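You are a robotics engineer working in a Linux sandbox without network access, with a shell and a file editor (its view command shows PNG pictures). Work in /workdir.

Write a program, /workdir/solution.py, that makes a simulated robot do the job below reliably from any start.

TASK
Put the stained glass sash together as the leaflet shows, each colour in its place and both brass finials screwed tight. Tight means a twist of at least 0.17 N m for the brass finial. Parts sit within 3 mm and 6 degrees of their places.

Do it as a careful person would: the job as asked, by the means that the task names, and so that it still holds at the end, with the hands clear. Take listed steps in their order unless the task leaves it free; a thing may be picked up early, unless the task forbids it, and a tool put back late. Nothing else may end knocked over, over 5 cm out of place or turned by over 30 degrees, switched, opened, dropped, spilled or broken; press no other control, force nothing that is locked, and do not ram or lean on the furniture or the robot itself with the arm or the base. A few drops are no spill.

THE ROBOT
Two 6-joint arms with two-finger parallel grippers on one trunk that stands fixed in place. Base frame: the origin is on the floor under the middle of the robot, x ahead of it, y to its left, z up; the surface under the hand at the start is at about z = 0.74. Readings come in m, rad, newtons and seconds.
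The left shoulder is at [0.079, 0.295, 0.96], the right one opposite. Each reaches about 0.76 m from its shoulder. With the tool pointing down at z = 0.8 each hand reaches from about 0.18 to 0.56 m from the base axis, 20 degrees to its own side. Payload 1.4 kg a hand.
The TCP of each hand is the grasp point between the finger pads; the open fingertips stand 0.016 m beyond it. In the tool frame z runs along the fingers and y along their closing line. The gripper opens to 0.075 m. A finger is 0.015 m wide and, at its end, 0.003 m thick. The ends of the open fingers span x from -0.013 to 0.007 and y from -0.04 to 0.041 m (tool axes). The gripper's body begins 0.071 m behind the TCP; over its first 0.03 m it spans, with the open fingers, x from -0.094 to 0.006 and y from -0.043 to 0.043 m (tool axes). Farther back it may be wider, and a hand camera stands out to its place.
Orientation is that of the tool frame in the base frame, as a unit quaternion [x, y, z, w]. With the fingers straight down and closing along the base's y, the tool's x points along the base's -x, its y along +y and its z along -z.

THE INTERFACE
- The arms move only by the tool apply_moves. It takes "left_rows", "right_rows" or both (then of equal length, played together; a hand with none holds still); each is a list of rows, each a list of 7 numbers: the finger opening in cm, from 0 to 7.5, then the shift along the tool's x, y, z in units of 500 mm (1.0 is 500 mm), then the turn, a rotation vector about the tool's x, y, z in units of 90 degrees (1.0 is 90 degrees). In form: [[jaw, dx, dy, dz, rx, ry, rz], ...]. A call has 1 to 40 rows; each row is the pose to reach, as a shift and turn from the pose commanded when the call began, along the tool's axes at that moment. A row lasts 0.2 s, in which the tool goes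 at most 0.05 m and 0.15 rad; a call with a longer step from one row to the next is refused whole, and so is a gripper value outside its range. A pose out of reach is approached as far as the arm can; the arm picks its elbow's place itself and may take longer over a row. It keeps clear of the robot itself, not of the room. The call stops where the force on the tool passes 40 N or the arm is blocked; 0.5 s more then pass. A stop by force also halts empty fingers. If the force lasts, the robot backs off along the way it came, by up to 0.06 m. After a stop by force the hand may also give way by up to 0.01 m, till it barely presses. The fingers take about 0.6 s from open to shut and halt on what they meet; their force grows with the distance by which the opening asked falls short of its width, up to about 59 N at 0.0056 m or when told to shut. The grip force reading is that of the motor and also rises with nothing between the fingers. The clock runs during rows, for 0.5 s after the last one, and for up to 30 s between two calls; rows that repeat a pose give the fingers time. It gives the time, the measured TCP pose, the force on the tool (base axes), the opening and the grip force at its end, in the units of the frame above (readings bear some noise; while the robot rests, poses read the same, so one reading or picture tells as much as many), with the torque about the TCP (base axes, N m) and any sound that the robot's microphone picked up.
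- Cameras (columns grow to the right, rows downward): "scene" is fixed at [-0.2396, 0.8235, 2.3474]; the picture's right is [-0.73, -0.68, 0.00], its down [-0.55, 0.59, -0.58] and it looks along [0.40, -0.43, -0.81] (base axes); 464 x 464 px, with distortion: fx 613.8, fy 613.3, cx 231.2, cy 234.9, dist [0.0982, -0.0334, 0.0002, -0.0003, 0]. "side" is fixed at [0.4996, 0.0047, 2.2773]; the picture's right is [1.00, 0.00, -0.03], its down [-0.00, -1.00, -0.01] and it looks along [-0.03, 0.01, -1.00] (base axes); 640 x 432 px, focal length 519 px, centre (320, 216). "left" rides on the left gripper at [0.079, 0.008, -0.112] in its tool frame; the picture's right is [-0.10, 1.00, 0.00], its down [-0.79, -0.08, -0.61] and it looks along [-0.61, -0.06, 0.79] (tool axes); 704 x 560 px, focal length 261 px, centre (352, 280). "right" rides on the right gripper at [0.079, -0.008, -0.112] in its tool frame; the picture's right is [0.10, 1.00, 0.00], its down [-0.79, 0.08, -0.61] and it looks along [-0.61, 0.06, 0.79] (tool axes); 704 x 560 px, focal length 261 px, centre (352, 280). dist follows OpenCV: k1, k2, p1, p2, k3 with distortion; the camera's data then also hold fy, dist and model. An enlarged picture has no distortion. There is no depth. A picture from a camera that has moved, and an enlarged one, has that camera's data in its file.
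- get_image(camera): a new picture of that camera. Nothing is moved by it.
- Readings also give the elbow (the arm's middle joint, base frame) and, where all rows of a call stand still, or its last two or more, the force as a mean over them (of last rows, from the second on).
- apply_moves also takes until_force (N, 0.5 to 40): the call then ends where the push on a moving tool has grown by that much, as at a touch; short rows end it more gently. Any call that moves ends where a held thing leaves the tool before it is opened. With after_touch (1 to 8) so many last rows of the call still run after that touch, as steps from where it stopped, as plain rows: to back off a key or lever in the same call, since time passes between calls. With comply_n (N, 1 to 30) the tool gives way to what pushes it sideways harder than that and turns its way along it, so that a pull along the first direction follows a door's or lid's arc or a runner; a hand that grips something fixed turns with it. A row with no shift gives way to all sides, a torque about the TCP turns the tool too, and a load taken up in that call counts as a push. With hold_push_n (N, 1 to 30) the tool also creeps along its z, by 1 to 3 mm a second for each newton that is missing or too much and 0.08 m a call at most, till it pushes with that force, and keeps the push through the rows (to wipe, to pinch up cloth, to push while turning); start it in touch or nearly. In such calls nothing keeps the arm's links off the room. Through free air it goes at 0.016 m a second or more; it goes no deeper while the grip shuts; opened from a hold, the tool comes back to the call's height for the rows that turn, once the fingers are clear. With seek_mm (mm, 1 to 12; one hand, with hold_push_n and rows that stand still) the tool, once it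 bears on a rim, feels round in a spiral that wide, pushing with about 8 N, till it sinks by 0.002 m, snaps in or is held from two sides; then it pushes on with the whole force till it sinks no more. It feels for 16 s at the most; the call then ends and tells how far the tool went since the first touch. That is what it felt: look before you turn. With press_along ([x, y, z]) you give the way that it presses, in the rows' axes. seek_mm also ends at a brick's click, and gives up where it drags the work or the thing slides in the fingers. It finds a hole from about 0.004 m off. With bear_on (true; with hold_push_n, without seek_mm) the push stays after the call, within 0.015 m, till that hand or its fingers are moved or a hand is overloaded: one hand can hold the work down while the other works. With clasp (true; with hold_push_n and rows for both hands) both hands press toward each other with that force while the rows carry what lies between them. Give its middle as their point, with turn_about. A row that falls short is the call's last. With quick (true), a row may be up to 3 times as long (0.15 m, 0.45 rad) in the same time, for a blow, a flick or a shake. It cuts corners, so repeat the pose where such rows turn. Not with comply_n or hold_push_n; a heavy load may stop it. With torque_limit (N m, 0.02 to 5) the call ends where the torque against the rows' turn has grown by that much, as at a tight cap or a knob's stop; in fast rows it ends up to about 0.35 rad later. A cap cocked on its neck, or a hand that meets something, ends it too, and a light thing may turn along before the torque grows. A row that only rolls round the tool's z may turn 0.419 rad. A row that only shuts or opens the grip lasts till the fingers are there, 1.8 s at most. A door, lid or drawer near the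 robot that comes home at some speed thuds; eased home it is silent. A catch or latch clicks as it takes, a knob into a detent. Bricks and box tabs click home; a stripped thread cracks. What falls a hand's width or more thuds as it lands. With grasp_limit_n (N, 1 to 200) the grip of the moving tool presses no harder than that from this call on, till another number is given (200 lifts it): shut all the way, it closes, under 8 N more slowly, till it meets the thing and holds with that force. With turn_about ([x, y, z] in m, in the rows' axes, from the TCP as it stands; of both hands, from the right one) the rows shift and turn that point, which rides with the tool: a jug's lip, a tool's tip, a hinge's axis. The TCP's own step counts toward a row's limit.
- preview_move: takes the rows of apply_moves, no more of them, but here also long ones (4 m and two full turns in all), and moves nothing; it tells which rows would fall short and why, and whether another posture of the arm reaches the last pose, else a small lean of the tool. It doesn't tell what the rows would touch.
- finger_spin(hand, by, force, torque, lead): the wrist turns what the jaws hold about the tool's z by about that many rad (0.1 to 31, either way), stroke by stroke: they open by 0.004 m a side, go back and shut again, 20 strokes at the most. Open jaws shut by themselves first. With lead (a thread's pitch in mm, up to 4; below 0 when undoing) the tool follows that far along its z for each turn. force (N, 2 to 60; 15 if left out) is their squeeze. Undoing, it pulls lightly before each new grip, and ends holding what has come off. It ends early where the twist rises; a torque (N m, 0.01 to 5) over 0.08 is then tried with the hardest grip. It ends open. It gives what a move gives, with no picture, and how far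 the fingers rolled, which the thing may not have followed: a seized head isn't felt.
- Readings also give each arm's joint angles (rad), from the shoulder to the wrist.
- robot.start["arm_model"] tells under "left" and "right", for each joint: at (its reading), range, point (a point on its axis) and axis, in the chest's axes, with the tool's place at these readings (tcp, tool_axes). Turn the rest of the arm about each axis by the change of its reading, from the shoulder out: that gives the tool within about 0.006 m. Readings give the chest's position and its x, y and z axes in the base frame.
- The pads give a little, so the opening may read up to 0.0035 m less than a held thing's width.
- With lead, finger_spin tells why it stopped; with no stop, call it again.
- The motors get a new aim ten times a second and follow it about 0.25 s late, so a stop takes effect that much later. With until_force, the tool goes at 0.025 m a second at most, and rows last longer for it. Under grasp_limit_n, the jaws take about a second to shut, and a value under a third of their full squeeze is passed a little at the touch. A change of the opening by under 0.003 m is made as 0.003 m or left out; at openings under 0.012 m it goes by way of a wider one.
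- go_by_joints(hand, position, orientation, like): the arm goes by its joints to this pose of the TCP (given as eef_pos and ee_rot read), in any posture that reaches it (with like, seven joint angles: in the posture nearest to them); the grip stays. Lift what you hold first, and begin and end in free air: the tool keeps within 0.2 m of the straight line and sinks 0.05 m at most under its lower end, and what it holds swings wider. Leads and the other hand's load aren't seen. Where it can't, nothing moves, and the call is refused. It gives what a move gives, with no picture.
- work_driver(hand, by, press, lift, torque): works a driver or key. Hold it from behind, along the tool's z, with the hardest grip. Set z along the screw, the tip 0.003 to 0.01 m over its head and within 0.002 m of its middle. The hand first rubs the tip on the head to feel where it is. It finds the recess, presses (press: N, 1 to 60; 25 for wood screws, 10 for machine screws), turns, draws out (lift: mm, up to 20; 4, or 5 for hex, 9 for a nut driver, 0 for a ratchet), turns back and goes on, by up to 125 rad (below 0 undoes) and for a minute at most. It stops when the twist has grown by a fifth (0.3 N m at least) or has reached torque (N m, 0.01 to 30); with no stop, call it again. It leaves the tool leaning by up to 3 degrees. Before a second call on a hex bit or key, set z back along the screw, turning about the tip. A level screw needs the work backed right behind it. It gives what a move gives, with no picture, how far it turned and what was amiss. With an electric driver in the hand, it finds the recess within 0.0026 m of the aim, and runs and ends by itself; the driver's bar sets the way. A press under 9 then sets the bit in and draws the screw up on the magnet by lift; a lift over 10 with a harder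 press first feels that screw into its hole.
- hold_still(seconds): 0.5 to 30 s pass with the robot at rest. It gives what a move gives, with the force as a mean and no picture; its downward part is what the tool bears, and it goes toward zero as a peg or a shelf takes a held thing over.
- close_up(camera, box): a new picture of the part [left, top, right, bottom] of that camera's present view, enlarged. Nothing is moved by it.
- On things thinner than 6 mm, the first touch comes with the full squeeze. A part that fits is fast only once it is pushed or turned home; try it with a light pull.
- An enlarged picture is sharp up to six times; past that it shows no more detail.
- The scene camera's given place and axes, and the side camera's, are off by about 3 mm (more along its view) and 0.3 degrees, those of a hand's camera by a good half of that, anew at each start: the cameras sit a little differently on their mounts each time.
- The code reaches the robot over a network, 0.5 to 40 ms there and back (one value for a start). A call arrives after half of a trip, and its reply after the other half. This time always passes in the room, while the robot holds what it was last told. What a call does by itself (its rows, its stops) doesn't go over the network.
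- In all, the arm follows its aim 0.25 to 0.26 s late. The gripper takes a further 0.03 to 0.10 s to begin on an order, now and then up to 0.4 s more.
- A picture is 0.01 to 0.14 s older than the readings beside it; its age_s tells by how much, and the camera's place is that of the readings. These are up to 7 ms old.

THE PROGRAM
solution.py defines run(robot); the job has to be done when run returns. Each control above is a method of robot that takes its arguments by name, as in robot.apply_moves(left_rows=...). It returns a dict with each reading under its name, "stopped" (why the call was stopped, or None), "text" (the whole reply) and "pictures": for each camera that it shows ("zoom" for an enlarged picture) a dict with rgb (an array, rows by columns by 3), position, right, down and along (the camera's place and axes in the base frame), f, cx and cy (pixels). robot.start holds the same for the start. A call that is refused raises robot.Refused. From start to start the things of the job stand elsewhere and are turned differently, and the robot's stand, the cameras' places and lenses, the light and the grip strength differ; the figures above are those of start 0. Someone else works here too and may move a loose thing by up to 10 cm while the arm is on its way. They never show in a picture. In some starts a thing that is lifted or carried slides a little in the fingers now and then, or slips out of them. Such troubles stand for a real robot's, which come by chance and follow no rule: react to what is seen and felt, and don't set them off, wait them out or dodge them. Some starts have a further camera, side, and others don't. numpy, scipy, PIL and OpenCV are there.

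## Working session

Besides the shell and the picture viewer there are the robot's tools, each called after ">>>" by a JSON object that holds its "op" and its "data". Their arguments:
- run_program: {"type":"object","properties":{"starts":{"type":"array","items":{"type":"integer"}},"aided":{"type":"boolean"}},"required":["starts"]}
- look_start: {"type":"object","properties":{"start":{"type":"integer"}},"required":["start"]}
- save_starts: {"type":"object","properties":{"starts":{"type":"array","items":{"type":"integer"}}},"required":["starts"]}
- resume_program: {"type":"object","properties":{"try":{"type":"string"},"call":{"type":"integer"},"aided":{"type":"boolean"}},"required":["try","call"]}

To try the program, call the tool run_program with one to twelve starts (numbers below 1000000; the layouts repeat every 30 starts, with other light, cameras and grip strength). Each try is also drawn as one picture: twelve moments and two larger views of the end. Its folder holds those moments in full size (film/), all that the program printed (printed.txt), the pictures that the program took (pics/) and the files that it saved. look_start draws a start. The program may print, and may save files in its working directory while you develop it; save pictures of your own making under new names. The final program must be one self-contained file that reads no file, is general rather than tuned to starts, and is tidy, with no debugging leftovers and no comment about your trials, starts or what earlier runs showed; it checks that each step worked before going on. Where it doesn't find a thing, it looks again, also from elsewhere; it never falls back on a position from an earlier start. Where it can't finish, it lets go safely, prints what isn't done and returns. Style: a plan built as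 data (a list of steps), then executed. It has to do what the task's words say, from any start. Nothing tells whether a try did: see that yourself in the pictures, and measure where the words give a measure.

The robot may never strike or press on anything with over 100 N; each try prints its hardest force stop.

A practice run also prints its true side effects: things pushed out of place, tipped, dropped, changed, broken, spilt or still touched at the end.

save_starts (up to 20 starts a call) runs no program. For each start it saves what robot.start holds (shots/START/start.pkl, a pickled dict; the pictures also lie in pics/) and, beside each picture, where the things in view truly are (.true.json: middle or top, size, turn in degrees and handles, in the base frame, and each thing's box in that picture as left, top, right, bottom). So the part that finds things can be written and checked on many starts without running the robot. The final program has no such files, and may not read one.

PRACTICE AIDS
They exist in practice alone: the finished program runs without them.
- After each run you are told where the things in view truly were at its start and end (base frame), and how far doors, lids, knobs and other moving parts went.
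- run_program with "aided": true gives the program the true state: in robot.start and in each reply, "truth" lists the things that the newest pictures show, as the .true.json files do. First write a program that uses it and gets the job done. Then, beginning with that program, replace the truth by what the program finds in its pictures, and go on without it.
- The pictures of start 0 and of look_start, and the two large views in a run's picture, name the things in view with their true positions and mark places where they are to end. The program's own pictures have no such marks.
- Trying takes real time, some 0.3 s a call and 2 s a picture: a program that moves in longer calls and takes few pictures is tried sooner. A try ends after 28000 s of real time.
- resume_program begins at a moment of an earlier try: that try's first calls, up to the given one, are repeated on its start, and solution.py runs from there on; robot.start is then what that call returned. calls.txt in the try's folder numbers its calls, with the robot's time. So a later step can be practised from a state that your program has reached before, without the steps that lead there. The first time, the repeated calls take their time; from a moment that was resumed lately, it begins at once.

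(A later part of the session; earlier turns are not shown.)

```bash
cd /workdir; cat src/c_model.py src/d_arm.py
```

```text
# ---------------------------------------------------------------------------------------------------------------------
# The model: bodies whose poses hang on each other, and the filter that holds the corrections to these poses.

class Filter:
    def __init__(self):
        self.mean, self.covariance = np.zeros(0), np.zeros((0, 0))

    def extend(self, sigma):
        """Adds unknowns with these standard deviations and gives their places."""
        size, more = len(self.mean), len(sigma)
        self.mean, self.covariance = np.pad(self.mean, (0, more)), np.pad(self.covariance, (0, more))
        self.fade(slice(size, size + more), 0, np.diag(np.square(sigma)))
        return slice(size, size + more)

    def fade(self, places, keep, noise):
        """Keeps that share of some unknowns, and adds noise to them."""
        self.mean[places] *= keep
        self.covariance[places] *= keep
        self.covariance[:, places] *= keep
        self.covariance[places, places] += noise


def doubt(shifts, turns):
    """The standard deviations of a twist, from mm and degrees."""
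    return np.r_[np.broadcast_to(shifts, 3) * MM, np.broadcast_to(turns, 3) * DEG]


class Body:
    """A part or a camera. Its pose is held relative to what carries it: the table (None), another body or a hand."""

    def __init__(self, filter_, kind, carrier, local, sigma):
        self.filter, self.kind, self.carrier, self.local, self.places = filter_, kind, carrier, local, filter_.extend(sigma)

    def __str__(self):
        return self.kind

    @property
    def shape(self):
        return SHAPES[self.kind]

    def relative(self):
        return self.local @ as_pose(self.filter.mean[self.places])

    def pose(self):
        return self.carrier.pose() @ self.relative() if self.carrier else self.relative()

    def centre(self):
        return apply(self.pose(), [self.shape.centre])[0]

    def jacobian(self):
        """The twist of the body for a change of each unknown."""
        J = self.carrier.jacobian() if self.carrier else np.zeros((6, len(self.filter.mean)))
        J[:, self.places] += adjoint(self.carrier.pose() @ self.local if self.carrier else self.local)
        return J

    def put(self, carrier, local, sigma):
        """Starts afresh from a new pose."""
        self.carrier, self.local = carrier, local
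        self.filter.fade(self.places, 0, np.diag(np.square(sigma)))

    def loosen(self, sigma, pivot=None):
        """Allows that the body has moved, by a twist about its centre or about a pose given in its axes."""
        spread = adjoint(as_pose(self.filter.mean[self.places]) @ (shift(self.shape.centre) if pivot is None else pivot)) * sigma
        self.filter.fade(self.places, 1, spread @ spread.T)

    def rides_on(self, other):
        return self is other or isinstance(self.carrier, Body) and self.carrier.rides_on(other)


def table_doubt(T, slide, yaw):
    """The doubt, in its own axes, of a body that rests on the table."""
    vertical = np.abs(T[2, :3]) > 0.7
    return doubt(np.where(vertical, 0.02, slide), np.where(vertical, yaw, 0.01))


# ---------------------------------------------------------------------------------------------------------------------
# Seeing: the edges of the bodies are looked for near where the model has them, from coarse to fine.

SEEN_WELL, SEEN_AT_ALL, FINEST = 0.24, 0.15, 0.8


class View:
    def __init__(self, picture, camera):
        self.camera, self.f, self.rgb = camera, picture["f"], np.ascontiguousarray(picture["rgb"])
        self.middle, self.size = np.array([picture["cx"], picture["cy"]]) - 0.5, np.array(self.rgb.shape[1::-1])

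    def project(self, points):
        """Pixels and depths of points of the room."""
        local = apply(inverse(self.camera.pose()), points)
        return local[..., :2] / np.maximum(local[..., 2:], 1e-3) * self.f + self.middle, local[..., 2]

    def shows(self, pixels, depths):
        return (depths > 0.03) & np.all((pixels > 4) & (pixels < self.size - 5), axis=-1)

    def rays(self, pixels):
        return np.column_stack([(pixels - self.middle) / self.f, np.ones(len(pixels))]) @ self.camera.pose()[:3, :3].T


class Camera(Body):
    def __init__(self, filter_, name, arm, picture, sigma):
        T = pose(picture["position"], Rotation.from_matrix(np.column_stack([picture[k] for k in ("right", "down", "along")])))
        super().__init__(filter_, name, arm, inverse(chain(name, arm.q)[6]) @ T if arm else T, sigma)
        self.whole, self.table_colour = View(picture, self), None


def ball_hits(origin, rays, balls):
    """Where each ray first meets one of the balls, as a multiple of the ray."""
    centres, length = balls[:, :3] - origin, np.linalg.norm(rays, axis=1, keepdims=True)
    ahead = rays @ centres.T / length
    inside = balls[:, 3] ** 2 - np.sum(centres ** 2, axis=1) + ahead ** 2
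    return np.where((inside > 0) & (ahead > 0), ahead - np.sqrt(np.abs(inside)), np.inf).min(axis=1) / length[:, 0]


class Outline:
    """The edges of one body that one view should show, and the changes of colour found across them."""

    def __init__(self, view, body, scene, plain):
        self.view, self.body = view, body
        shape, T, C = body.shape, body.pose(), view.camera.pose()
        points = apply(T, shape.points)
        pixels, depths = view.project(points)
        sight = shape.points - apply(inverse(T), [C[:3, 3]])
        front1, front2 = (np.sum(normals * sight, axis=1) < 0 for normals in (shape.normals1, shape.normals2))
        chosen = np.flatnonzero(view.shows(pixels, depths) & np.where(shape.rounded, front1 != front2, front1 | front2))
        if len(chosen):
            pitch = shape.spacing * view.f / np.median(depths[chosen])
            chosen = chosen[::max(1, int(4 / pitch), len(chosen) // 900)]
        rays = points[chosen] - C[:3, 3]
        chosen = chosen[scene.cast(view.camera, rays)[0] > 1 - 0.7 * MM / np.linalg.norm(rays, axis=1)]
        tangents = view.project(points[chosen] + 0.1 * MM * shape.tangents[chosen] @ T[:3, :3].T)[0] - pixels[chosen]
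        usable = np.linalg.norm(tangents, axis=1) * depths[chosen] / view.f > 0.03 * MM
        normals = unit(tangents) @ [[0, 1], [-1, 0]]
        before, after = (scene.cast(view.camera, view.rays(pixels[chosen] + s * normals))[1] for s in (-2, 2))
        change = COLOURS[after] - COLOURS[before]
        change -= change.mean(axis=1, keepdims=True)
        signed = (np.linalg.norm(change, axis=1) > 35) & (before != UNKNOWN) & (after != UNKNOWN) & (shape.materials[chosen] < STEEL)
        hole = shape.materials[chosen] == HOLE
        inward = view.project(points[chosen] + 0.1 * MM * shape.normals2[chosen] @ T[:3, :3].T)[0] - pixels[chosen]
        change[hole] = np.sign(np.sum(inward * normals, axis=1))[hole, None] * (COLOURS[HOLE] - COLOURS[WOOD])
        signed |= hole
        usable &= signed | plain
        chosen, self.normals, self.change, self.signed = (a[usable] for a in (chosen, normals, unit(change), signed))
        self.pixels, self.scale = pixels[chosen], view.f / depths[chosen]
        self.edges = np.unique(shape.edge_numbers[chosen], return_inverse=True)[1]
        slope = -np.sum(self.normals * (self.pixels - view.middle), axis=1) / view.f
        push = np.column_stack([self.normals, slope]) * self.scale[:, None] @ C[:3, :3].T @ T[:3, :3]
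        self.rows = np.hstack([push, np.cross(shape.points[chosen], push)])
        self.jacobian = adjoint(inverse(T)) @ (body.jacobian() - view.camera.jacobian())

    def spread(self):
        """By how many pixels the edges may lie off."""
        covariance = self.jacobian @ self.body.filter.covariance @ self.jacobian.T
        return np.sqrt(np.percentile(np.sum(self.rows @ covariance * self.rows, axis=1), 80))

    def probe(self, sigma):
        """Finds the three strongest changes of colour across each edge point."""
        steps = np.arange(-int(2 * sigma) - 4, int(2 * sigma) + 5)
        profile = 0.0
        for aside in (-2, 0, 2):
            at = (self.pixels + aside * self.normals @ [[0, 1], [-1, 0]])[:, None] + steps[:, None] * self.normals[:, None]
            profile += cv2.remap(self.view.rgb, at.astype(np.float32), None, cv2.INTER_LINEAR, None, cv2.BORDER_REPLICATE) / 3
        slope = profile[:, 2:] - profile[:, :-2]
        score = np.where(self.signed[:, None], np.einsum("nsc,nc->ns", slope, self.change), np.linalg.norm(slope, axis=2) / 2)
        a, b, c = score[:, :-2], score[:, 1:-1], score[:, 2:]
        offsets = steps[2:-2] + np.clip((a - c) / np.minimum(a - 2 * b + c, -1e-6) / 2, -0.5, 0.5)
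        strengths = np.where((b > a) & (b >= c) & (b > 3), b * b / (b * b + 144), 0)
        best = np.argsort(-strengths, axis=1)[:, :3]
        self.offsets, self.strengths = np.take_along_axis(offsets, best, 1), np.take_along_axis(strengths, best, 1)
        self.sigma = sigma

    def evidence(self, twist):
        """What the edges near a twist of the body say of it, as information matrix and vector; each edge may be biased."""
        likely = self.strengths * np.exp(-((self.offsets - (self.rows @ twist)[:, None]) / self.sigma) ** 2 / 2)
        total = likely.sum(axis=1)
        offsets, self.weights = np.sum(likely * self.offsets, axis=1) / (total + 1e-9), total / (total + 0.3)
        weights = self.weights / self.sigma ** 2 / 2
        table = np.column_stack([self.rows, offsets])
        sums = np.stack([np.bincount(self.edges, weights * column) for column in table.T], axis=1)
        bias = (self.body.shape.doubt * self.scale.mean()) ** 2 + (0.3 * self.sigma) ** 2
        joint = table.T * weights @ table - sums.T / (np.bincount(self.edges, weights) + 1 / bias) @ sums
        return joint[:6, :6], joint[:6, 6]

    def coverage(self):
        """How well the edges that were found, and all of them, fix each direction; those between colours count the most."""
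        ways = unit(self.rows[:, :3])
        weighted = ways.T * np.where(self.signed, 1, 0.2)
        return np.array([weighted * self.weights @ ways, weighted @ ways])


def support(coverage):
    """The share of the edges that were found, in the direction for which it is least."""
    found, expected = coverage
    floor = (0.01 * np.trace(expected) + 2) * np.eye(3)
    return np.linalg.eigvals(np.linalg.solve(expected + floor, found + floor * np.trace(found) / np.trace(expected))).real.min()


def certainty(supports, body):
    """From 1 on, a body counts as seen. Brass mirrors the wood and the fingers near it, and so shows fewer edges there."""
    return supports.get(body, 0) / (SEEN_AT_ALL if body.kind == "finial" and body.carrier else SEEN_WELL)


def fit(scene, views, bodies, within=np.inf):
    """Corrects the model by the edges of these bodies in these views; tells for each body in sight how well it fits."""
    state, prior = scene.filter, scene.filter.mean.copy()
    sigmas = {}
    for view, body in itertools.product(views, [body for body in bodies if body.kind != "leaflet"]):
        outline = Outline(view, body, scene, True)
        if len(outline.rows) >= 12:
            sigmas[view, body] = np.clip(min(1.3 * outline.spread(), within * outline.scale.mean()), 2 * FINEST, 30)
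    supports = {}
    while sigmas:
        outlines = [Outline(view, body, scene, sigma < 4) for (view, body), sigma in sigmas.items()]
        outlines = [outline for outline in outlines if len(outline.rows) >= 8]
        for outline in outlines:
            outline.probe(sigmas[outline.view, outline.body])
        last = max(sigmas.values()) <= FINEST
        twists = [np.zeros(6)] * len(outlines)
        start = state.mean.copy()
        for round_ in range(6):
            found = [outline.evidence(twist) for outline, twist in zip(outlines, twists)]
            if last and round_ == 4:
                supports = {body: support(sum(outline.coverage() for outline in outlines if outline.body is body))
                            for body in {outline.body for outline in outlines}}
                found = [pair for pair, outline in zip(found, outlines) if supports[outline.body] > SEEN_AT_ALL]
                outlines = [outline for outline in outlines if supports[outline.body] > SEEN_AT_ALL]
            if not outlines:
                state.mean, gain = prior.copy(), None
                break
            H = np.vstack([outline.jacobian for outline in outlines])
            A, b = block_diag(*[matrix for matrix, _ in found]), np.concatenate([vector for _, vector in found])
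            HP = H @ state.covariance
            gain = np.linalg.solve(np.eye(len(b)) + HP @ H.T @ A, HP).T
            state.mean = prior + gain @ (b - A @ H @ (prior - start))
            twists = (H @ (state.mean - start)).reshape(-1, 6)
        if last:
            if gain is not None:
                covariance = state.covariance - gain @ A @ HP
                state.covariance = (covariance + covariance.T) / 2
            break
        sigmas = {pair: max(FINEST, 0.5 * sigma) for pair, sigma in sigmas.items()}
    return supports


# ---------------------------------------------------------------------------------------------------------------------
# An arm. Its true pose differs from the readings by joint offsets, sag and play, all of which the filter learns, and its
# joints trail their aim by their friction, which each move allows for.

FRICTION = np.array([3.5, 11, 8, 6.5, 7.5, 7]) / 1000
SMALLEST_STEP = np.array([0.4, 4, 3, 3, 4, 4]) / 1000
PLAY = np.array([2.4, 0, 0, 0, 1.3, 1]) / 1000
SAG = np.array([0, 1.5, 2, 10, 10, 10]) / 1000
ARM_DOUBT = np.r_[[0.03] * 6, SAG * 0.6, PLAY * 0.5, [8 * MM, 3 * MM, 3 * MM], doubt(3, 0.5)]
DRIFT_DOUBT = doubt(1.2, 0.3)
JOINT_MARGIN = np.array([0.05, 0.05, 0.32, 0.03, 0.3, 0.05])
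STIFFNESS = np.array([80, 80, 80, 40, 12, 12])
OPEN = 0.075


class Stopped(Trouble):
    """A move ended before its time."""


def strides(hand, path):
    """The length of each step of a path of joint angles, with a turn of 3 rad counting as a metre."""
    tools = chain(hand, path)[:, 6]
    steps = inverse(tools[:-1]) @ tools[1:]
    turns = np.maximum(Rotation.from_matrix(steps[:, :3, :3]).magnitude(), np.abs(np.diff(path, axis=0)).max(axis=1))
    return np.maximum(np.linalg.norm(steps[:, :3, 3], axis=1), turns / 3) + 1e-9


class Arm:
    def __init__(self, robot, filter_, hand):
        self.robot, self.filter, self.hand, self.other, self.remembered, self.burden = robot, filter_, hand, None, {}, []
        self.places, self.drift = filter_.extend(ARM_DOUBT), filter_.extend(DRIFT_DOUBT)
        self.q, self.slack = np.delete(robot.start[hand + "_joint angles"], 2), np.zeros(6)
        self.read(robot.start)
        self.aim, self.jaw, self.lags, self.astray = self.q, OPEN, np.array([-FRICTION, FRICTION]), True
        self.camera = Camera(filter_, hand, self, robot.start["pictures"][hand], doubt(1.3, 0.2))

    def __str__(self):
        return self.hand + " hand"

    def read(self, reply):
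        """Takes the joint angles from a reply, refined by the tool's position, which is given more finely."""
        q = np.delete(reply[self.hand + "_joint angles"], 2)
        links = chain(self.hand, q)
        J = (adjoint(shift(-links[6, :3, 3])) @ joint_twists(self.hand, links))[:3]
        q += J.T @ np.linalg.solve(J @ J.T + 0.02 * np.eye(3), reply[self.hand + "_eef_pos"] - links[6, :3, 3])
        keep = np.exp(-np.linalg.norm(q - self.q) / 0.4)
        self.filter.fade(self.drift, keep, (1 - keep ** 2) * np.diag(DRIFT_DOUBT ** 2))
        self.slack = np.clip(self.slack + (q - self.q) / np.maximum(PLAY, 1e-6), -1, 1)
        self.q, self.width, self.reply = q, reply[self.hand + "_grip_width"], reply

    def call(self, control, **arguments):
        """Calls a control of the robot and reads both arms, as the idle one creeps, too."""
        try:
            reply = getattr(self.robot, control)(**arguments)
        except self.robot.Refused as refusal:
            raise Trouble(f"a move of the {self} was refused: {refusal}") from refusal
        self.read(reply)
        self.other.read(reply)
        return reply

    def errors(self, q):
        """What has to be added to read joint angles, and the errors of the base's and of the tool's pose."""
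        offset, sag, play, base, tool = np.split(self.filter.mean[self.places], [6, 12, 18, 21])
        joints = offset + (SAG + sag) * gravity_load(self.hand, chain(self.hand, q), ARM_MASSES + self.burden) - (PLAY + play) * self.slack
        return joints, shift(base), as_pose(tool + self.filter.mean[self.drift])

    def links(self, q):
        joints, base, tool = self.errors(q)
        links = base @ chain(self.hand, q + joints)
        links[..., 6, :, :] = links[..., 6, :, :] @ tool
        return links

    def present(self):
        """The true poses of the links as the arm stands."""
        key = self.q.tobytes() + self.filter.mean[self.places.start:self.drift.stop].tobytes()
        if key not in self.remembered:
            self.remembered = {key: self.links(self.q)}
        return self.remembered[key]

    def pose(self):
        return self.present()[6]

    def jacobian(self):
        """It is taken at the read angles, so that a second look from the same place seems to tell nothing new."""
        links = chain(self.hand, self.q)
        tool, joints = adjoint(links[6]), joint_twists(self.hand, links)
        J = np.zeros((6, len(self.filter.mean)))
        load = gravity_load(self.hand, links, ARM_MASSES + self.burden)
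        J[:, self.places] = np.hstack([joints, joints * load, -joints * self.slack, np.eye(6, 3), tool])
        J[:, self.drift] = tool
        return J

    def mistrust(self):
        """Allows that the arm's errors are somewhat other than learnt so far."""
        self.filter.fade(self.places, 1, np.diag(np.square(0.25 * ARM_DOUBT)))
        self.filter.fade(self.drift, 1, np.diag(np.square(3 * DRIFT_DOUBT)))

    def solve(self, T, margin=1.0):
        """The read joint angles at which the tool truly is at T; NaN where the arm can't get there."""
        _, base, tool = self.errors(self.q)
        q = joints_for(self.hand, inverse(base) @ T @ inverse(tool))
        reached = ~np.isnan(q).any(axis=-1)
        q[reached] -= self.errors(q[reached])[0]
        inside = np.all((q > JOINT_LOW + margin * JOINT_MARGIN) & (q < JOINT_HIGH - margin * JOINT_MARGIN), axis=-1)
        return np.where(inside[..., None], q, np.nan)

    def balls(self, q=None, which=COARSE):
        """The balls that make up the arm as it stands, or in another posture."""
        hand, links = hand_balls(self.width)[which], self.present() if q is None else self.links(q)
        return np.vstack([np.column_stack([apply(links[6], hand[:, :3]), hand[:, 3]]), np.column_stack(arm_balls(links))])

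    def send(self, aims, **options):
        """Moves the aim through these joint angles, a row for each."""
        starts = np.vstack([self.aim, aims[:-1]])
        counts = np.ceil(strides(self.hand, np.vstack([self.aim, aims])) / (0.14 if options.get("quick") else 0.047)).astype(int)
        aims = np.vstack([np.linspace(start, aim, count + 1)[1:] for start, aim, count in zip(starts, aims, counts)])
        for part in np.array_split(aims, (len(aims) + 39) // 40):
            steps = inverse(chain(self.hand, self.aim)[6]) @ chain(self.hand, part)[:, 6]
            rows = [[100 * self.jaw, *(as_twist(step) / np.repeat([0.5, np.pi / 2], 3)).tolist()] for step in steps]
            self.call("apply_moves", **{self.hand + "_rows": rows}, **options)
            self.aim = part[-1]
            if self.reply["stopped"] or "out of reach" in self.reply["text"]:
                self.aim, self.astray = self.q, True
                raise Stopped(f"the {self} was stopped: {self.reply['stopped'] or 'out of reach'}")

    def resume(self):
        """After a stop the aim isn't known exactly; a move by the joints, in free air, sets it anew."""
        T = chain(self.hand, self.q)[6]
        aim = self.q
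        with contextlib.suppress(Trouble):
            self.call("go_by_joints", hand=self.hand, position=T[:3, 3].tolist(), like=np.insert(self.q, 2, 0).tolist(),
                      orientation=Rotation.from_matrix(T[:3, :3]).as_quat().tolist())
            self.aim, self.astray = aim, False

    def follow(self, path, pace, learn=True, **options):
        """Goes along a path of joint angles from where the arm is, by about pace a row at the most."""
        path = np.vstack([self.q, path])
        effort = np.r_[0, np.cumsum(strides(self.hand, path))]
        count = int(np.ceil(effort[-1] / pace)) + 2 * (effort[-1] > 2 * pace)
        speeds = np.minimum(1, np.minimum(np.arange(count) + 1, count - np.arange(count)) / 2.5)
        stations = np.column_stack([np.interp(np.cumsum(speeds) / speeds.sum() * effort[-1], effort, joint) for joint in path.T])
        droop = gravity_load(self.hand, chain(self.hand, stations), self.burden) / STIFFNESS
        start, lag, aims = self.q, self.aim - self.q + droop[0], stations - droop
        for aim, step in zip(aims, np.diff(stations, axis=0, prepend=[start])):
            lag = np.clip(lag + 8 * step, *self.lags)
            aim += lag
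        self.send(np.clip(aims, JOINT_LOW + 0.005, JOINT_HIGH - 0.005), **options)
        if learn:
            way = stations[-1] - stations[max(0, count - 4)] if count > 3 else stations[-1] - start
            asked = np.array([way < -SMALLEST_STEP, way > SMALLEST_STEP])
            self.lags += asked * 0.4 * np.clip(self.aim - self.q + droop[-1] - self.lags, -FRICTION, FRICTION)
            self.lags = self.lags.mean(axis=0) + np.outer([-1, 1], np.maximum(np.diff(self.lags, axis=0)[0] / 2, 0.5 * FRICTION))

    def trace(self, tools, pace, learn=True, **options):
        """Goes through poses of the tool."""
        path = self.solve(tools, margin=0.2)
        if np.isnan(path[-1]).any():
            raise Trouble(f"the {self} can't reach that far")
        self.follow(path[~np.isnan(path).any(axis=1)], pace, learn, **options)

    def glide(self, T, pace=0.012, learn=True):
        """Goes in a straight line."""
        self.trace(between(self.pose(), T, 12), pace, learn)

    def steer(self, T, point=(0, 0, 0), yaw_weight=0.04, pace=0.004, learn=True):
        """Takes a short step to T. Joints that would have too little to do stay; the others keep the point over its place."""
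        here, there = apply(self.pose(), [point])[0], apply(T, [point])[0]
        weights = np.array([1, 1, 0.15, 0.04, 0.04, yaw_weight])
        error = weights * np.r_[there - here, as_twist(T @ inverse(self.pose()))[3:]]
        J = weights[:, None] * (adjoint(shift(-here)) @ joint_twists(self.hand, self.present()))
        free = np.ones(6, bool)
        for _ in range(3):
            step = np.linalg.solve((J * free).T @ (J * free) + 1e-5 * np.eye(6), (J * free).T @ error)
            free &= (np.abs(step) > SMALLEST_STEP) & (self.q + step > JOINT_LOW + FRICTION) & (self.q + step < JOINT_HIGH - FRICTION)
        if free.any():
            self.follow([self.q + free * (step + PLAY * (np.sign(step) - self.slack))], pace, learn)

    def press(self, force, point):
        """Pushes with a force at a point of the tool, for a moment, and lets the tool go where it is pushed."""
        at = apply(self.pose(), [point])[0]
        torques = (adjoint(shift(-at)) @ joint_twists(self.hand, self.present()))[:3].T @ force
        rest = self.q - gravity_load(self.hand, self.present(), self.burden) / STIFFNESS + self.lags.mean(axis=0)
        self.send(rest + np.outer([0.5, 1, 1], torques / STIFFNESS))

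    def miss(self, T, point=(0, 0, 0)):
        """The way that a point of the tool still has to go."""
        return apply(T, [point])[0] - apply(self.pose(), [point])[0]

    def grip(self, opening, force=200):
        self.jaw = min(opening, OPEN)
        self.send(self.aim[None], grasp_limit_n=force)
```

```bash
cd /workdir; cat src/e_scene.py src/f_search.py src/g_grasps.py
```

```text
# ---------------------------------------------------------------------------------------------------------------------
# The scene: what stands where, what a ray meets, and how far a hand stays from it all.

FAR, ARMS_APART = 0.03, 0.045
ROBOT_BODY = Solids([grid((-0.25, 0.187), (-0.415, 0.415), (0, 0.925)), grid((-0.2, 0.03), span(0.16), (0.9, 2)),
                     *[grid(span(0.12, 0.06), span(0.12, 0.3 * side), (0.9, 1.02)) for side in SIDE.values()]])


class NoWay(Trouble):
    """No free path was found."""


class Scene:
    def __init__(self, robot):
        self.filter, self.bodies, self.table = Filter(), [], None
        self.arms = [Arm(robot, self.filter, hand) for hand in SIDE]
        self.arms[0].other, self.arms[1].other = self.arms[::-1]

    def add(self, kind, carrier, local, sigma):
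        self.bodies.append(Body(self.filter, kind, carrier, local, sigma))
        return self.bodies[-1]

    def save(self):
        return self.filter.mean.copy(), self.filter.covariance.copy(), [(body, body.carrier, body.local) for body in self.bodies]

    def restore(self, saved):
        self.filter.mean, self.filter.covariance, self.bodies = saved[0].copy(), saved[1].copy(), [body for body, _, _ in saved[2]]
        for body, carrier, local in saved[2]:
            body.carrier, body.local = carrier, local

    def all(self, kind):
        return [body for body in self.bodies if body.kind == kind]

    def held(self, arm):
        return next((body for body in self.bodies if body.carrier is arm), None)

    def poses(self, without=()):
        """Where the bodies stand, leaving out some of them with all that they carry."""
        return {body: body.pose() for body in self.bodies if not any(body.rides_on(other) for other in without)}

    def inside_table(self, points):
        """How far within the table's rim points lie."""
        if self.table is None:
            return np.ones(points.shape[:-1])
        return -(points[..., :2] @ self.table[:, :2].T + self.table[:, 2]).max(axis=-1)

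    def cast(self, camera, rays):
        """How far each ray from a camera gets, as a multiple of the ray, and the material that it meets."""
        origin = camera.pose()[:3, 3]
        nearest = (TABLE_Z - 2 * MM - origin[2]) / np.minimum(rays[:, 2], -1e-6)
        material = np.where(self.inside_table(origin + nearest[:, None] * rays) > 0, TABLE, UNKNOWN)
        if not len(rays):
            return nearest, material
        for body, T in self.poses().items():
            ball = np.r_[apply(T, [body.shape.centre])[0], body.shape.radius]
            near = np.flatnonzero((ball_hits(origin, rays, ball[None]) < nearest) | (np.linalg.norm(ball[:3] - origin) < ball[3]))
            if len(near):
                t = body.shape.hits(apply(inverse(T), [origin])[0], rays[near] @ T[:3, :3])
                material[near[t < nearest[near]]] = body.shape.material
                nearest[near] = np.minimum(nearest[near], t)
        for arm in self.arms:
            balls = arm.balls(which=slice(None))
            balls[:, 3] += 1.5 * MM if arm.camera is camera else 3 * MM
            t = ball_hits(origin, rays, balls[np.linalg.norm(balls[:, :3] - origin, axis=1) > balls[:, 3] + 0.02])
            material[t < nearest] = UNKNOWN
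            nearest = np.minimum(nearest, t)
        return nearest, material


def gaps(points, radii, standing):
    """For each set of balls (sets x balls x 3), the least gap to the standing bodies; FAR at the most."""
    least = np.full(len(points), FAR)
    radii = np.broadcast_to(radii, points.shape[:2])
    low = np.nonzero(points[..., 2] - radii < max([apply(T, b.shape.box)[:, 2].max() for b, T in standing.items()], default=0) + FAR)
    sets, points, radii = low[0], points[low], radii[low]
    for body, T in standing.items():
        box = apply(T, body.shape.box)
        near = np.flatnonzero(np.abs(points[:, 1] - box[:, 1].mean()) < np.ptp(box[:, 1]) / 2 + radii + FAR)
        near = near[np.all(np.abs(points[near] - box.mean(axis=0)) < np.ptp(box, axis=0) / 2 + radii[near, None] + FAR, axis=1)]
        if len(near):
            np.minimum.at(least, sets[near], body.shape.rough.distance(apply(inverse(T), points[near])) - radii[near])
    return least


def hand_gaps(arm, q, opening, standing, table_allowance=0.0):
    """For each posture, the least gap between the arm and the bodies, the table or the robot's own body."""
    links = arm.links(q)
    centres, radii = arm_balls(links)
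    points, radii = np.concatenate([apply(links[:, 6], hand_balls(opening)[..., :3]), centres], axis=1), np.r_[SHUT_HAND[:, 3], radii]
    own = ROBOT_BODY.distance(points[:, COARSE].reshape(-1, 3)).reshape(len(q), -1) - radii[COARSE]
    table = points[..., 2] - radii - TABLE_Z + table_allowance
    return np.min([gaps(points, radii, standing), own.min(axis=1), table.min(axis=1)], axis=0)


def arm_gaps(arm, q, balls, load=np.zeros((0, 3))):
    """For each posture, the least gap between the arm with its load and the balls of the other arm."""
    links, hand = arm.links(q), np.vstack([hand_balls(arm.width)[COARSE], np.pad(load[::6], ((0, 0), (0, 1)), constant_values=0.01)])
    centres, radii = arm_balls(links)
    points, radii = np.concatenate([apply(links[:, 6], hand[:, :3]), centres], axis=1), np.r_[hand[:, 3], radii]
    nearest = (cdist(points.reshape(-1, 3), balls[:, :3]) - balls[:, 3]).min(axis=1)
    return (nearest.reshape(len(q), -1) - radii).min(axis=1)


def load_points(scene, body):
    """Points on a body and on all that it carries, in its own axes."""
    back = inverse(body.pose())
    return np.vstack([apply(back @ other.pose(), other.shape.skin) for other in scene.bodies if other.rides_on(body)])


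def way_out(tools):
    """The direction in which a hand leaves a grasp: between straight up and straight back."""
    return unit(Z - tools[..., :3, 2])


def joint_line(a, b):
    return np.linspace(a, b, int(np.abs(b - a) @ [30, 30, 25, 18, 18, 10]) + 2)[1:]


def connect(ends, samples, is_free):
    """Grows a tree of free routes from either end toward each sample, till both reach one; gives that route, or None."""
    def grow(tree, target):
        route = min(tree, key=lambda route: np.linalg.norm(route[-1] - target))
        line = joint_line(route[-1], target)
        free = np.r_[is_free(line), False].argmin()
        if free == len(line) or free > 3:
            tree.append(route + [line[-1 if free == len(line) else free - 2]])
            return tree[-1]
        return route

    trees = [[[end]] for end in ends]
    for sample, (first, second) in itertools.product(samples, (trees, trees[::-1])):
        route = grow(first, sample)
        rest = grow(second, route[-1])
        if np.allclose(rest[-1], route[-1]):
            return (route + rest[-2::-1])[::1 if first is trees[0] else -1]
    return None


def straightened(route, is_free):
    """A route with its corners cut, in small steps."""
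    path = np.vstack([route[0], *[joint_line(a, b) for a, b in zip(route, route[1:])]])
    for share in (1, 0.8, 0.6, 0.45, 0.3, 0.2, 0.12) if len(route) > 2 else ():
        for at in np.linspace(0, 1 - share, int(2.2 / share) - 1):
            a, b = (round(part * (len(path) - 1)) for part in (at, at + share))
            line = joint_line(path[a], path[b])
            if len(line) < b - a - 1 and is_free(line).all():
                path = np.vstack([path[:a + 1], line, path[b + 1:]])
    return path[1:]


def find_path(scene, arm, goal):
    """A path of joint angles to the goal that keeps a margin from everything, or as much of it as its ends do."""
    held, balls, random = scene.held(arm), arm.other.balls(), np.random.default_rng(0)
    standing = scene.poses([held] if held else [])
    load = apply(held.relative(), load_points(scene, held)) if held else np.zeros((0, 3))

    def room(q):
        least = np.minimum(hand_gaps(arm, q, arm.width, standing), arm_gaps(arm, q, balls, load) - ARMS_APART + 0.012)
        if held:
            points = apply(arm.links(q)[:, 6], load)
            own = ROBOT_BODY.distance(points.reshape(-1, 3)).reshape(len(q), -1).min(axis=1)
            least = np.min([least, gaps(points, 0, standing), own, points[..., 2].min(axis=1) - TABLE_Z], axis=0)
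        return least

    def is_free(q):
        needed = np.min([room_there + 2.5 * margin * np.linalg.norm(q - end, axis=1) for end, room_there in zip(ends, end_rooms)], axis=0)
        return room(q) > np.minimum(margin, needed)

    def samples(count):
        yield goal
        tools = arm.links(ends)[:, 6]
        postures = np.vstack([arm.solve(shift(length * way) @ tools) for length in (0.03, 0.06, 0.12) for way in (Z, way_out(tools))])
        for spread in np.linspace(0.15, 0.5, count):
            postures = postures[~np.isnan(postures).any(axis=1)]
            yield from postures[is_free(postures)] if len(postures) else ()
            middles = arm.q + random.uniform(-0.3, 1.3, (8, 1)).clip(0, 1) * (goal - arm.q)
            raised = arm.solve(shift(random.uniform([-0.1, -0.1, 0.03], [0.1, 0.1, 0.25], (8, 3))) @ arm.links(middles)[:, 6])
            scattered = middles + spread * (random.normal(size=(8, 6)) * [0.7, 0.7, 0.7, 0.7, 0.5, 0.7] - [0, 1, 0.3, 0, 0, 0])
            postures = np.vstack([raised[:4], np.clip(scattered, JOINT_LOW + JOINT_MARGIN, JOINT_HIGH - JOINT_MARGIN)])

    ends = np.array([arm.q, goal])
    end_rooms = room(ends) - 2 * MM
    for margin, count in ((0.02, 6), (0.012, 8), (0.006, 20)):
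        route = connect(ends, samples(count), is_free)
        if route:
            return straightened(route, is_free)
    raise NoWay(f"the {arm} finds no free way")


# ---------------------------------------------------------------------------------------------------------------------
# Searching. Pixels are sorted by their hue, as log(red / green) and log(blue / green) less those of the table; a group of
# parts is then tried at many poses against the pixels that no known body explains.

HUES = np.array([[TABLE, 0, 0], [TABLE, 0.08, -0.07], [PAPER, 0.22, -0.14], [PAPER, 0.34, -0.27], [WOOD, 0.52, -0.46],
                 [WOOD, 0.66, -0.62], [BRASS, 0.18, -0.4], [BRASS, 0.22, -0.6], [BRASS, 0.38, -0.66], [BRASS, 0.5, -0.98],
                 [YELLOW, 0.53, -1.35], [RED, 1.35, -0.2], [GREEN, -0.6, -0.65], [BLUE, -0.15, 0.45]])
FINIAL_LYING = shift([-9 * MM, 0, 12.3 * MM]) @ turn(Y, np.pi / 2)
RESTS = {"finial": [FINIAL_LYING, np.eye(4)],
         "cross bar": [np.eye(4), shift([0, 7 * MM, 10 * MM]) @ turn(X, np.pi / 2)],
         "head rail": [np.eye(4), shift([0, 10 * MM, 15 * MM]) @ turn(X, np.pi / 2)],
         "upright": [shift([-85 * MM, 0, 10 * MM]) @ turn(Y, np.pi / 2), shift([0, 85 * MM, 12 * MM]) @ turn(X, np.pi / 2)],
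         **{colour + " pane": [shift([0, 32 * MM, 2 * MM]) @ turn(X, np.pi / 2)] for colour in GLASS}}
CONTENTS = {"rack": [("blue pane", shift([0, k * RACK_PITCH * MM, 6 * MM])) for k in (-1, 0, 1)],
            "block": [("upright", shift([0, s * 35 * MM, 6 * MM])) for s in (-1, 1)]}
SPOTS = grid(np.arange(0.1, 1.2, 0.01), np.arange(-1, 1, 0.01), [TABLE_Z]).reshape(110, 200, 3)


def rest_of(kind, T):
    """The way of lying or standing that is nearest to a pose."""
    rest = max(RESTS.get(kind, [np.eye(4)]), key=lambda rest: abs(rest[2, :3] @ T[2, :3]))
    return turn(X, np.pi * (rest[2, :3] @ T[2, :3] < 0)) @ rest


def at_rest(kind, T):
    """The pose in which a body comes to rest on the table when it is let go at T."""
    rest = rest_of(kind, T)
    T = T @ inverse(rest)
    yaw = np.arctan2(T[1, 0] - T[0, 1], T[0, 0] + T[1, 1])
    T = shift([*T[:2, 3], 0]) @ turn(Z, yaw % np.pi if kind == "frame" else yaw) @ rest
    return shift((TABLE_Z - apply(T, SHAPES[kind].box)[:, 2].min()) * Z) @ T


def log_colours(view):
    logs = np.log(cv2.blur(view.rgb, (3, 3)) + np.float32(8))
    return logs - logs[..., [1]] * [1, 0, 1]


def at_points(view, image, points, outside):
    """What an image of a view holds at points of the room."""
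    pixels, depths = view.project(points)
    column, row = np.moveaxis(np.clip(np.rint(pixels), 0, view.size - 1).astype(int), -1, 0)
    return np.where(view.shows(pixels, depths), image[row, column], outside)


def table_colour(view):
    points = grid(np.arange(0.3, 0.6, 0.01), np.arange(-0.5, 0.5, 0.01), [TABLE_Z])
    colours = np.column_stack([at_points(view, channel, points, np.nan) for channel in np.moveaxis(log_colours(view), -1, 0)])
    colours = colours[~np.isnan(colours[:, 0])]
    return np.median(colours[np.argsort(colours[:, 0] - colours[:, 2])[:len(colours) // 2]], axis=0)


def materials_in(view):
    """The material of each pixel. What is grey and dark may be the robot, and so may hide anything."""
    colours = log_colours(view) - view.camera.table_colour
    labels = HUES[cdist(colours[..., ::2].reshape(-1, 2), HUES[:, 1:]).argmin(axis=1), 0].astype(np.uint8).reshape(colours.shape[:2])
    return np.where((labels == PAPER) & (colours[..., 1] < 0.15), np.uint8(UNKNOWN), labels)


def silhouette(view, parts):
    """The pixels that some solids, each with its pose, cover."""
    covered = np.zeros(view.size[::-1], np.uint8)
    for solids, T in parts:
        for hull in solids.hulls:
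            pixels, depths = view.project(apply(T, hull.points))
            if depths.min() > 0.03:
                cv2.fillConvexPoly(covered, cv2.convexHull(np.rint(pixels).astype(np.int32)), 1)
    return covered


def unexplained(view, labels, scene):
    """The materials of the pixels, with those of the known parts blanked out; glass before a wooden part stays."""
    poses, size = scene.poses(scene.all("leaflet")), 2 * int(view.f / 130) + 1
    for wooden, kept in ((True, [TABLE, *GLASS.values()]), (False, [TABLE])):
        covered = silhouette(view, [(body.shape.rough, T) for body, T in poses.items() if (body.shape.material == WOOD) == wooden])
        labels = np.where((cv2.dilate(covered, np.ones((size, size))) > 0) & ~np.isin(labels, kept), np.uint8(UNKNOWN), labels)
    return labels


def leaning(kind, T, eye):
    """Poses that look from the eye much like the flat pose T, but with one side or both lying on something low."""
    shape, flat = SHAPES[kind], T @ inverse(rest_of(kind, T))
    middle, sizes = apply(T, [shape.centre])[0], np.ptp(apply(rest_of(kind, T), shape.box), axis=0)
    tilts = [(turn(flat[:3, axis], side * np.arcsin(rise / sizes[1 - axis])), rise / 2)
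             for axis in (0, 1) for side in (-1, 1) for rise in (0.01, 0.024) if sizes[1 - axis] > 0.05]
    return [shift(middle + (eye - middle) * rise / (eye - middle)[2]) @ tilt @ shift(-middle) @ T for tilt, rise in [*tilts, (np.eye(4), 0.02)]]


def largest_patch(marks):
    """The spots of SPOTS that make up the largest solid patch of the marked ones."""
    _, pieces, sizes, _ = cv2.connectedComponentsWithStats(cv2.morphologyEx(np.uint8(marks), cv2.MORPH_OPEN, np.ones((4, 4))))
    return SPOTS[pieces == 1 + np.argmax([*sizes[1:, -1], 0])]


class Template:
    """Points in a body at rest and in those it carries, which should show their materials, and points round it, which shouldn't."""

    def __init__(self, group, rest):
        self.group, self.rest, self.material = group, rest, group[0].shape.material
        parts = [(body.shape, rest @ inverse(group[0].pose()) @ body.pose()) for body in group]
        self.inner = [(shape.material, apply(T, shape.inner)) for shape, T in parts]
        self.corners = np.vstack([apply(T, shape.box) for shape, T in parts])
        foot = bounding_box(self.corners[:8])[[0, 2, 6, 4]] * [1, 1, 0]
        self.radius = np.linalg.norm(np.ptp(foot, axis=0)) / 2
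        foot += np.sign(foot - foot.mean(axis=0)) * 0.014
        self.ring = np.vstack([along(a, b, self.radius / 3) for a, b in zip(foot, np.roll(foot, 1, axis=0))])

    def scores(self, view, maps, spots, yaws):
        """How well the pixels bear out each pose, by spot and yaw; 1 at best."""
        def mean(material, points):
            turned = apply(turn(Z, yaws), points)
            return np.vstack([at_points(view, maps[material], some[:, None, None] + turned, 0).mean(axis=-1)
                              for some in np.array_split(spots, 1 + len(spots) * turned.size // 1000000)])

        inside = np.mean([mean(material, points) for material, points in self.inner], axis=0)
        return (inside - 0.7 * mean(PAPER, self.ring)) * np.minimum(1, mean(TABLE, self.ring) / 0.4)

    def search(self, scene, view, labels):
        """The best few poses on the table, each with its score."""
        labels = unexplained(view, labels, scene)
        maps = {TABLE: labels == TABLE, PAPER: np.isin(labels, (self.material, PAPER))}
        for material, _ in self.inner:
            matching = np.isin(labels, [BRASS, *GLASS.values()] if material in GLASS.values() else material)
            maps[material] = cv2.GaussianBlur(np.where(matching, 1, -1.0 * np.isin(labels, (TABLE, PAPER))), (0, 0), 1)
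        step, size = max(self.radius / 14, 4 * MM), int(view.f * self.radius) | 1
        spots, yaws = grid(np.arange(0.15, 0.95, step), np.arange(-0.8, 0.8, step), [TABLE_Z]), np.arange(0, 2 * np.pi, step / self.radius)
        near = np.min([cv2.dilate(np.uint8(maps[material] > 0.3), np.ones((size, size))) for material in (self.material, TABLE)], axis=0)
        spots = spots[(at_points(view, near, spots + 0.01 * Z, 0) > 0) & (scene.inside_table(spots) > self.radius ** 2 * 2)]
        scores = self.scores(view, maps, spots, yaws) if len(spots) else np.zeros(1)
        found = []
        while len(found) < 4 and scores.max() > 0.1:
            k, j = np.unravel_index(scores.argmax(), scores.shape)
            fine_spots, fine_yaws = spots[k] + step / 3 * grid(range(-3, 4), range(-3, 4), [0]), yaws[j] + np.linspace(-1, 1, 7) * step / self.radius
            fine = self.scores(view, maps, fine_spots, fine_yaws)
            best = np.unravel_index(fine.argmax(), fine.shape)
            found.append((fine[best], shift(fine_spots[best[0]]) @ turn(Z, fine_yaws[best[1]])))
            scores[np.linalg.norm(spots - spots[k], axis=1) < max(0.025, self.radius / 4)] = 0
        return found

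    def refined(self, scene, view, labels, T):
        """For a small part in a close view, the pose near T whose silhouette covers most of what isn't table."""
        labels = unexplained(view, labels, scene)
        evidence = np.select([labels == self.material, labels == TABLE], [1, -1], 0.1).astype(np.float32)
        shape, best = self.group[0].shape, (0, T)
        for P in T @ turn(Z, np.arange(0, 360, 10) * DEG):
            drawn = silhouette(view, [(shape, P @ self.rest)])
            x, y, w, h = cv2.boundingRect(drawn)
            if drawn.any():
                _, score, _, (left, top) = cv2.minMaxLoc(cv2.matchTemplate(evidence, np.float32(drawn[y:y + h, x:x + w]), cv2.TM_CCORR))
                rays = view.rays(view.project(P[None, :3, 3])[0] + [[0, 0], [left - x, top - y]])
                way = np.diff(rays / rays[:, 2:] * (TABLE_Z - view.camera.pose()[2, 3]), axis=0)[0]
                if score > best[0] and np.linalg.norm(way) < 0.03:
                    best = score, shift(way) @ P
        return best[1]


def glass_of(view, labels, T):
    """The kind of the pane that stands at T."""
    seen = at_points(view, labels, apply(T, grid(np.linspace(-0.03, 0.03, 15), [0], np.linspace(0.04, 0.06, 6))), UNKNOWN)
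    return max(GLASS, key=lambda colour: np.sum(seen == GLASS[colour])) + " pane"


# ---------------------------------------------------------------------------------------------------------------------
# Grasps: poses of the tool in a part's axes. A rough grasp isn't square to the part; it serves only to fetch it nearer.

Grasps = namedtuple("Grasps", "poses points widths openings costs rough")
FINGERTIP, PADS = np.array([1.5, 0, 16]) * MM, np.zeros(3)
MASSES = {"frame": 0.38, "rail": 0.11, "upright": 0.04, "finial": 0.07, "bar": 0.01, "pane": 0.05, "block": 0.11}


def grasp_family(width, points, tilts, yaws=(0, 180), leans=(0,), best_tilt=0, by=FINGERTIP, cost=0.0, rough_opening=None,
                 axes=np.eye(4)):
    """Grasps that bring the tool's point 'by' to one of the points (mm); a tilt turns the fingers away from the camera."""
    angles = grid(yaws, tilts, leans)
    point, (yaw, tilt, lean) = np.repeat(points, len(angles), axis=0), np.tile(angles.T, len(points))
    poses = shift(point * MM) @ turn(Z, yaw * DEG) @ turn(X, lean * DEG) @ turn(Y, np.pi - tilt * DEG) @ shift(-by)
    each = np.ones(len(poses))
    return Grasps(inverse(axes) @ poses, apply(inverse(axes), point * MM), width * MM * each, min((rough_opening or width + 16) * MM, OPEN) * each,
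                  cost + ((tilt - best_tilt) / 45) ** 2 + (lean / 12) ** 2, each * bool(rough_opening) > 0)


def joined(*families):
    return Grasps(*map(np.concatenate, zip(*families)))


def chosen(grasps, which):
    return Grasps(*(field[which] for field in grasps))


def askew(angle):
    return angle, -angle, 180 + angle, 180 - angle


def make_grasps():
    stiles, shaft, tilts = grid((-134.5, 134.5), [0], (70, 105, 140)), grid([0], [0], (75, 95, 115, 135)), np.arange(-30, 51, 5)
    slots, lying = (-RACK_PITCH, 0, RACK_PITCH), dict(by=FINGERTIP / 2, axes=FINIAL_LYING)
    upright, lying_upright = (joined(grasp_family(24, shaft, angles, best_tilt=best, by=by),
                                     grasp_family(20, shaft, angles, (90, 270), best_tilt=best, by=by, cost=0.1))
                              for angles, best, by in ((np.arange(-55, 56, 10), 25, PADS), (np.arange(60, 131, 10), 80, 0.75 * FINGERTIP)))
    by_the_ends = [grasp_family(65.7, [[0, -8, 7], [0, -8.5, 10]], (-50, -36, 36, 44, 50, 52, 54, 55, 68), (90, 270), cost=5, rough_opening=75,
                                axes=turn(Z, yaw)) for yaw in (0, np.pi)]
    pane = grasp_family(4, grid(np.arange(-24, 25, 3), [0], [54]), np.arange(-15, 41, 5), best_tilt=10)
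    by_the_edges = [grasp_family(64, grid((-28, 0, 28), [0], [0.8 + 6.5 * abs(np.sin(tilt * DEG))]), [tilt], axes=RESTS["red pane"][0])
                    for tilt in tilts]
    return {
        "upright": upright, "lying upright": lying_upright,
        "cross bar": joined(grasp_family(20, grid(np.arange(-18, 19, 6), [0], [7.5]), tilts, best_tilt=10),
                            grasp_family(20, [[0, 0, 7.5]], tilts[2::2], leans=(-17, -9, 9, 17), cost=1, rough_opening=33),
                            grasp_family(20, [[0, 0, 7.5]], tilts[6::2], askew(20), (-9, 0, 9), cost=2, rough_opening=46),
                            grasp_family(20, [[0, 0, 7]], tilts[6::2], askew(40), cost=4, rough_opening=66),
                            grasp_family(20, grid((-26, 26), [0], [9]), (-35, -25, 35, 45, 50, 53), cost=2, rough_opening=36),
                            grasp_family(14, [[0, 0, 8]], tilts, rough_opening=30, axes=RESTS["cross bar"][1]), *by_the_ends),
        "block": grasp_family(60, grid([0], (-30, 0, 30), [10]), np.arange(-20, 41, 10), (90, 270)),
        "head rail": grasp_family(30, grid(np.arange(-90, 91, 15), [0], [6]), np.arange(-20, 41, 10)),
        "finial": joined(grasp_family(24, [[0, 0, 4]], [0], np.arange(0, 360, 30)),
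                         grasp_family(24, [[0, 0, 9]], (-20, 20, 30, 40), np.arange(0, 360, 30), by=FINGERTIP / 2),
                         grasp_family(24, [[-1.5, 0, 15]], tilts, **lying),
                         grasp_family(24, [[-1.5, 0, 15]], tilts, askew(15), cost=1, rough_opening=44, **lying),
                         grasp_family(24, [[-1.5, 0, 15]], tilts, askew(30), cost=2, rough_opening=46, **lying),
                         grasp_family(32, [[7, 0, 15]], tilts, (90, 270) + askew(75), cost=3, rough_opening=52, **lying)),
        "frame": joined(grasp_family(40, grid(np.arange(-30, 31, 15), [0], [13]), np.arange(-10, 31, 10)),
                        grasp_family(27, stiles, np.arange(-10, 71, 10), (90, 270), best_tilt=30, by=PADS, cost=0.5),
                        grasp_family(24, stiles, np.arange(0, 71, 10), best_tilt=30, by=PADS, cost=3)),
        "rack": grasp_family(19.8, grid((-20, 0, 20), slots, [11]), np.arange(-20, 31, 10), leans=(-8, -4, 0, 4, 8)),
        "hooked pane": grasp_family(16, grid([0], slots, [56]), (0, 10), leans=(-30, -22, -14, 14, 22, 30), rough_opening=34),
        "pane's corner": grasp_family(4, grid((-22, 22), [0], [48]), (-60, -52, -45, -38, -30, 30, 38, 45, 52, 60)),
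        "lying pane": joined(*by_the_edges), **{name + " pane": pane for name in GLASS}}


GRASPS = make_grasps()
FINIAL_GRASP = GRASPS["finial"].poses[0]


def posture_costs(q):
    """Grows near the ends of the joints; infinite for postures out of reach."""
    tight = np.maximum(0, [0.75 - q[..., 2], 4 * (q[..., 3] - 1.42), np.abs(q[..., 5]) - 1.75])
    return np.nan_to_num(2 * tight.sum(axis=0), nan=np.inf, posinf=np.inf)
```

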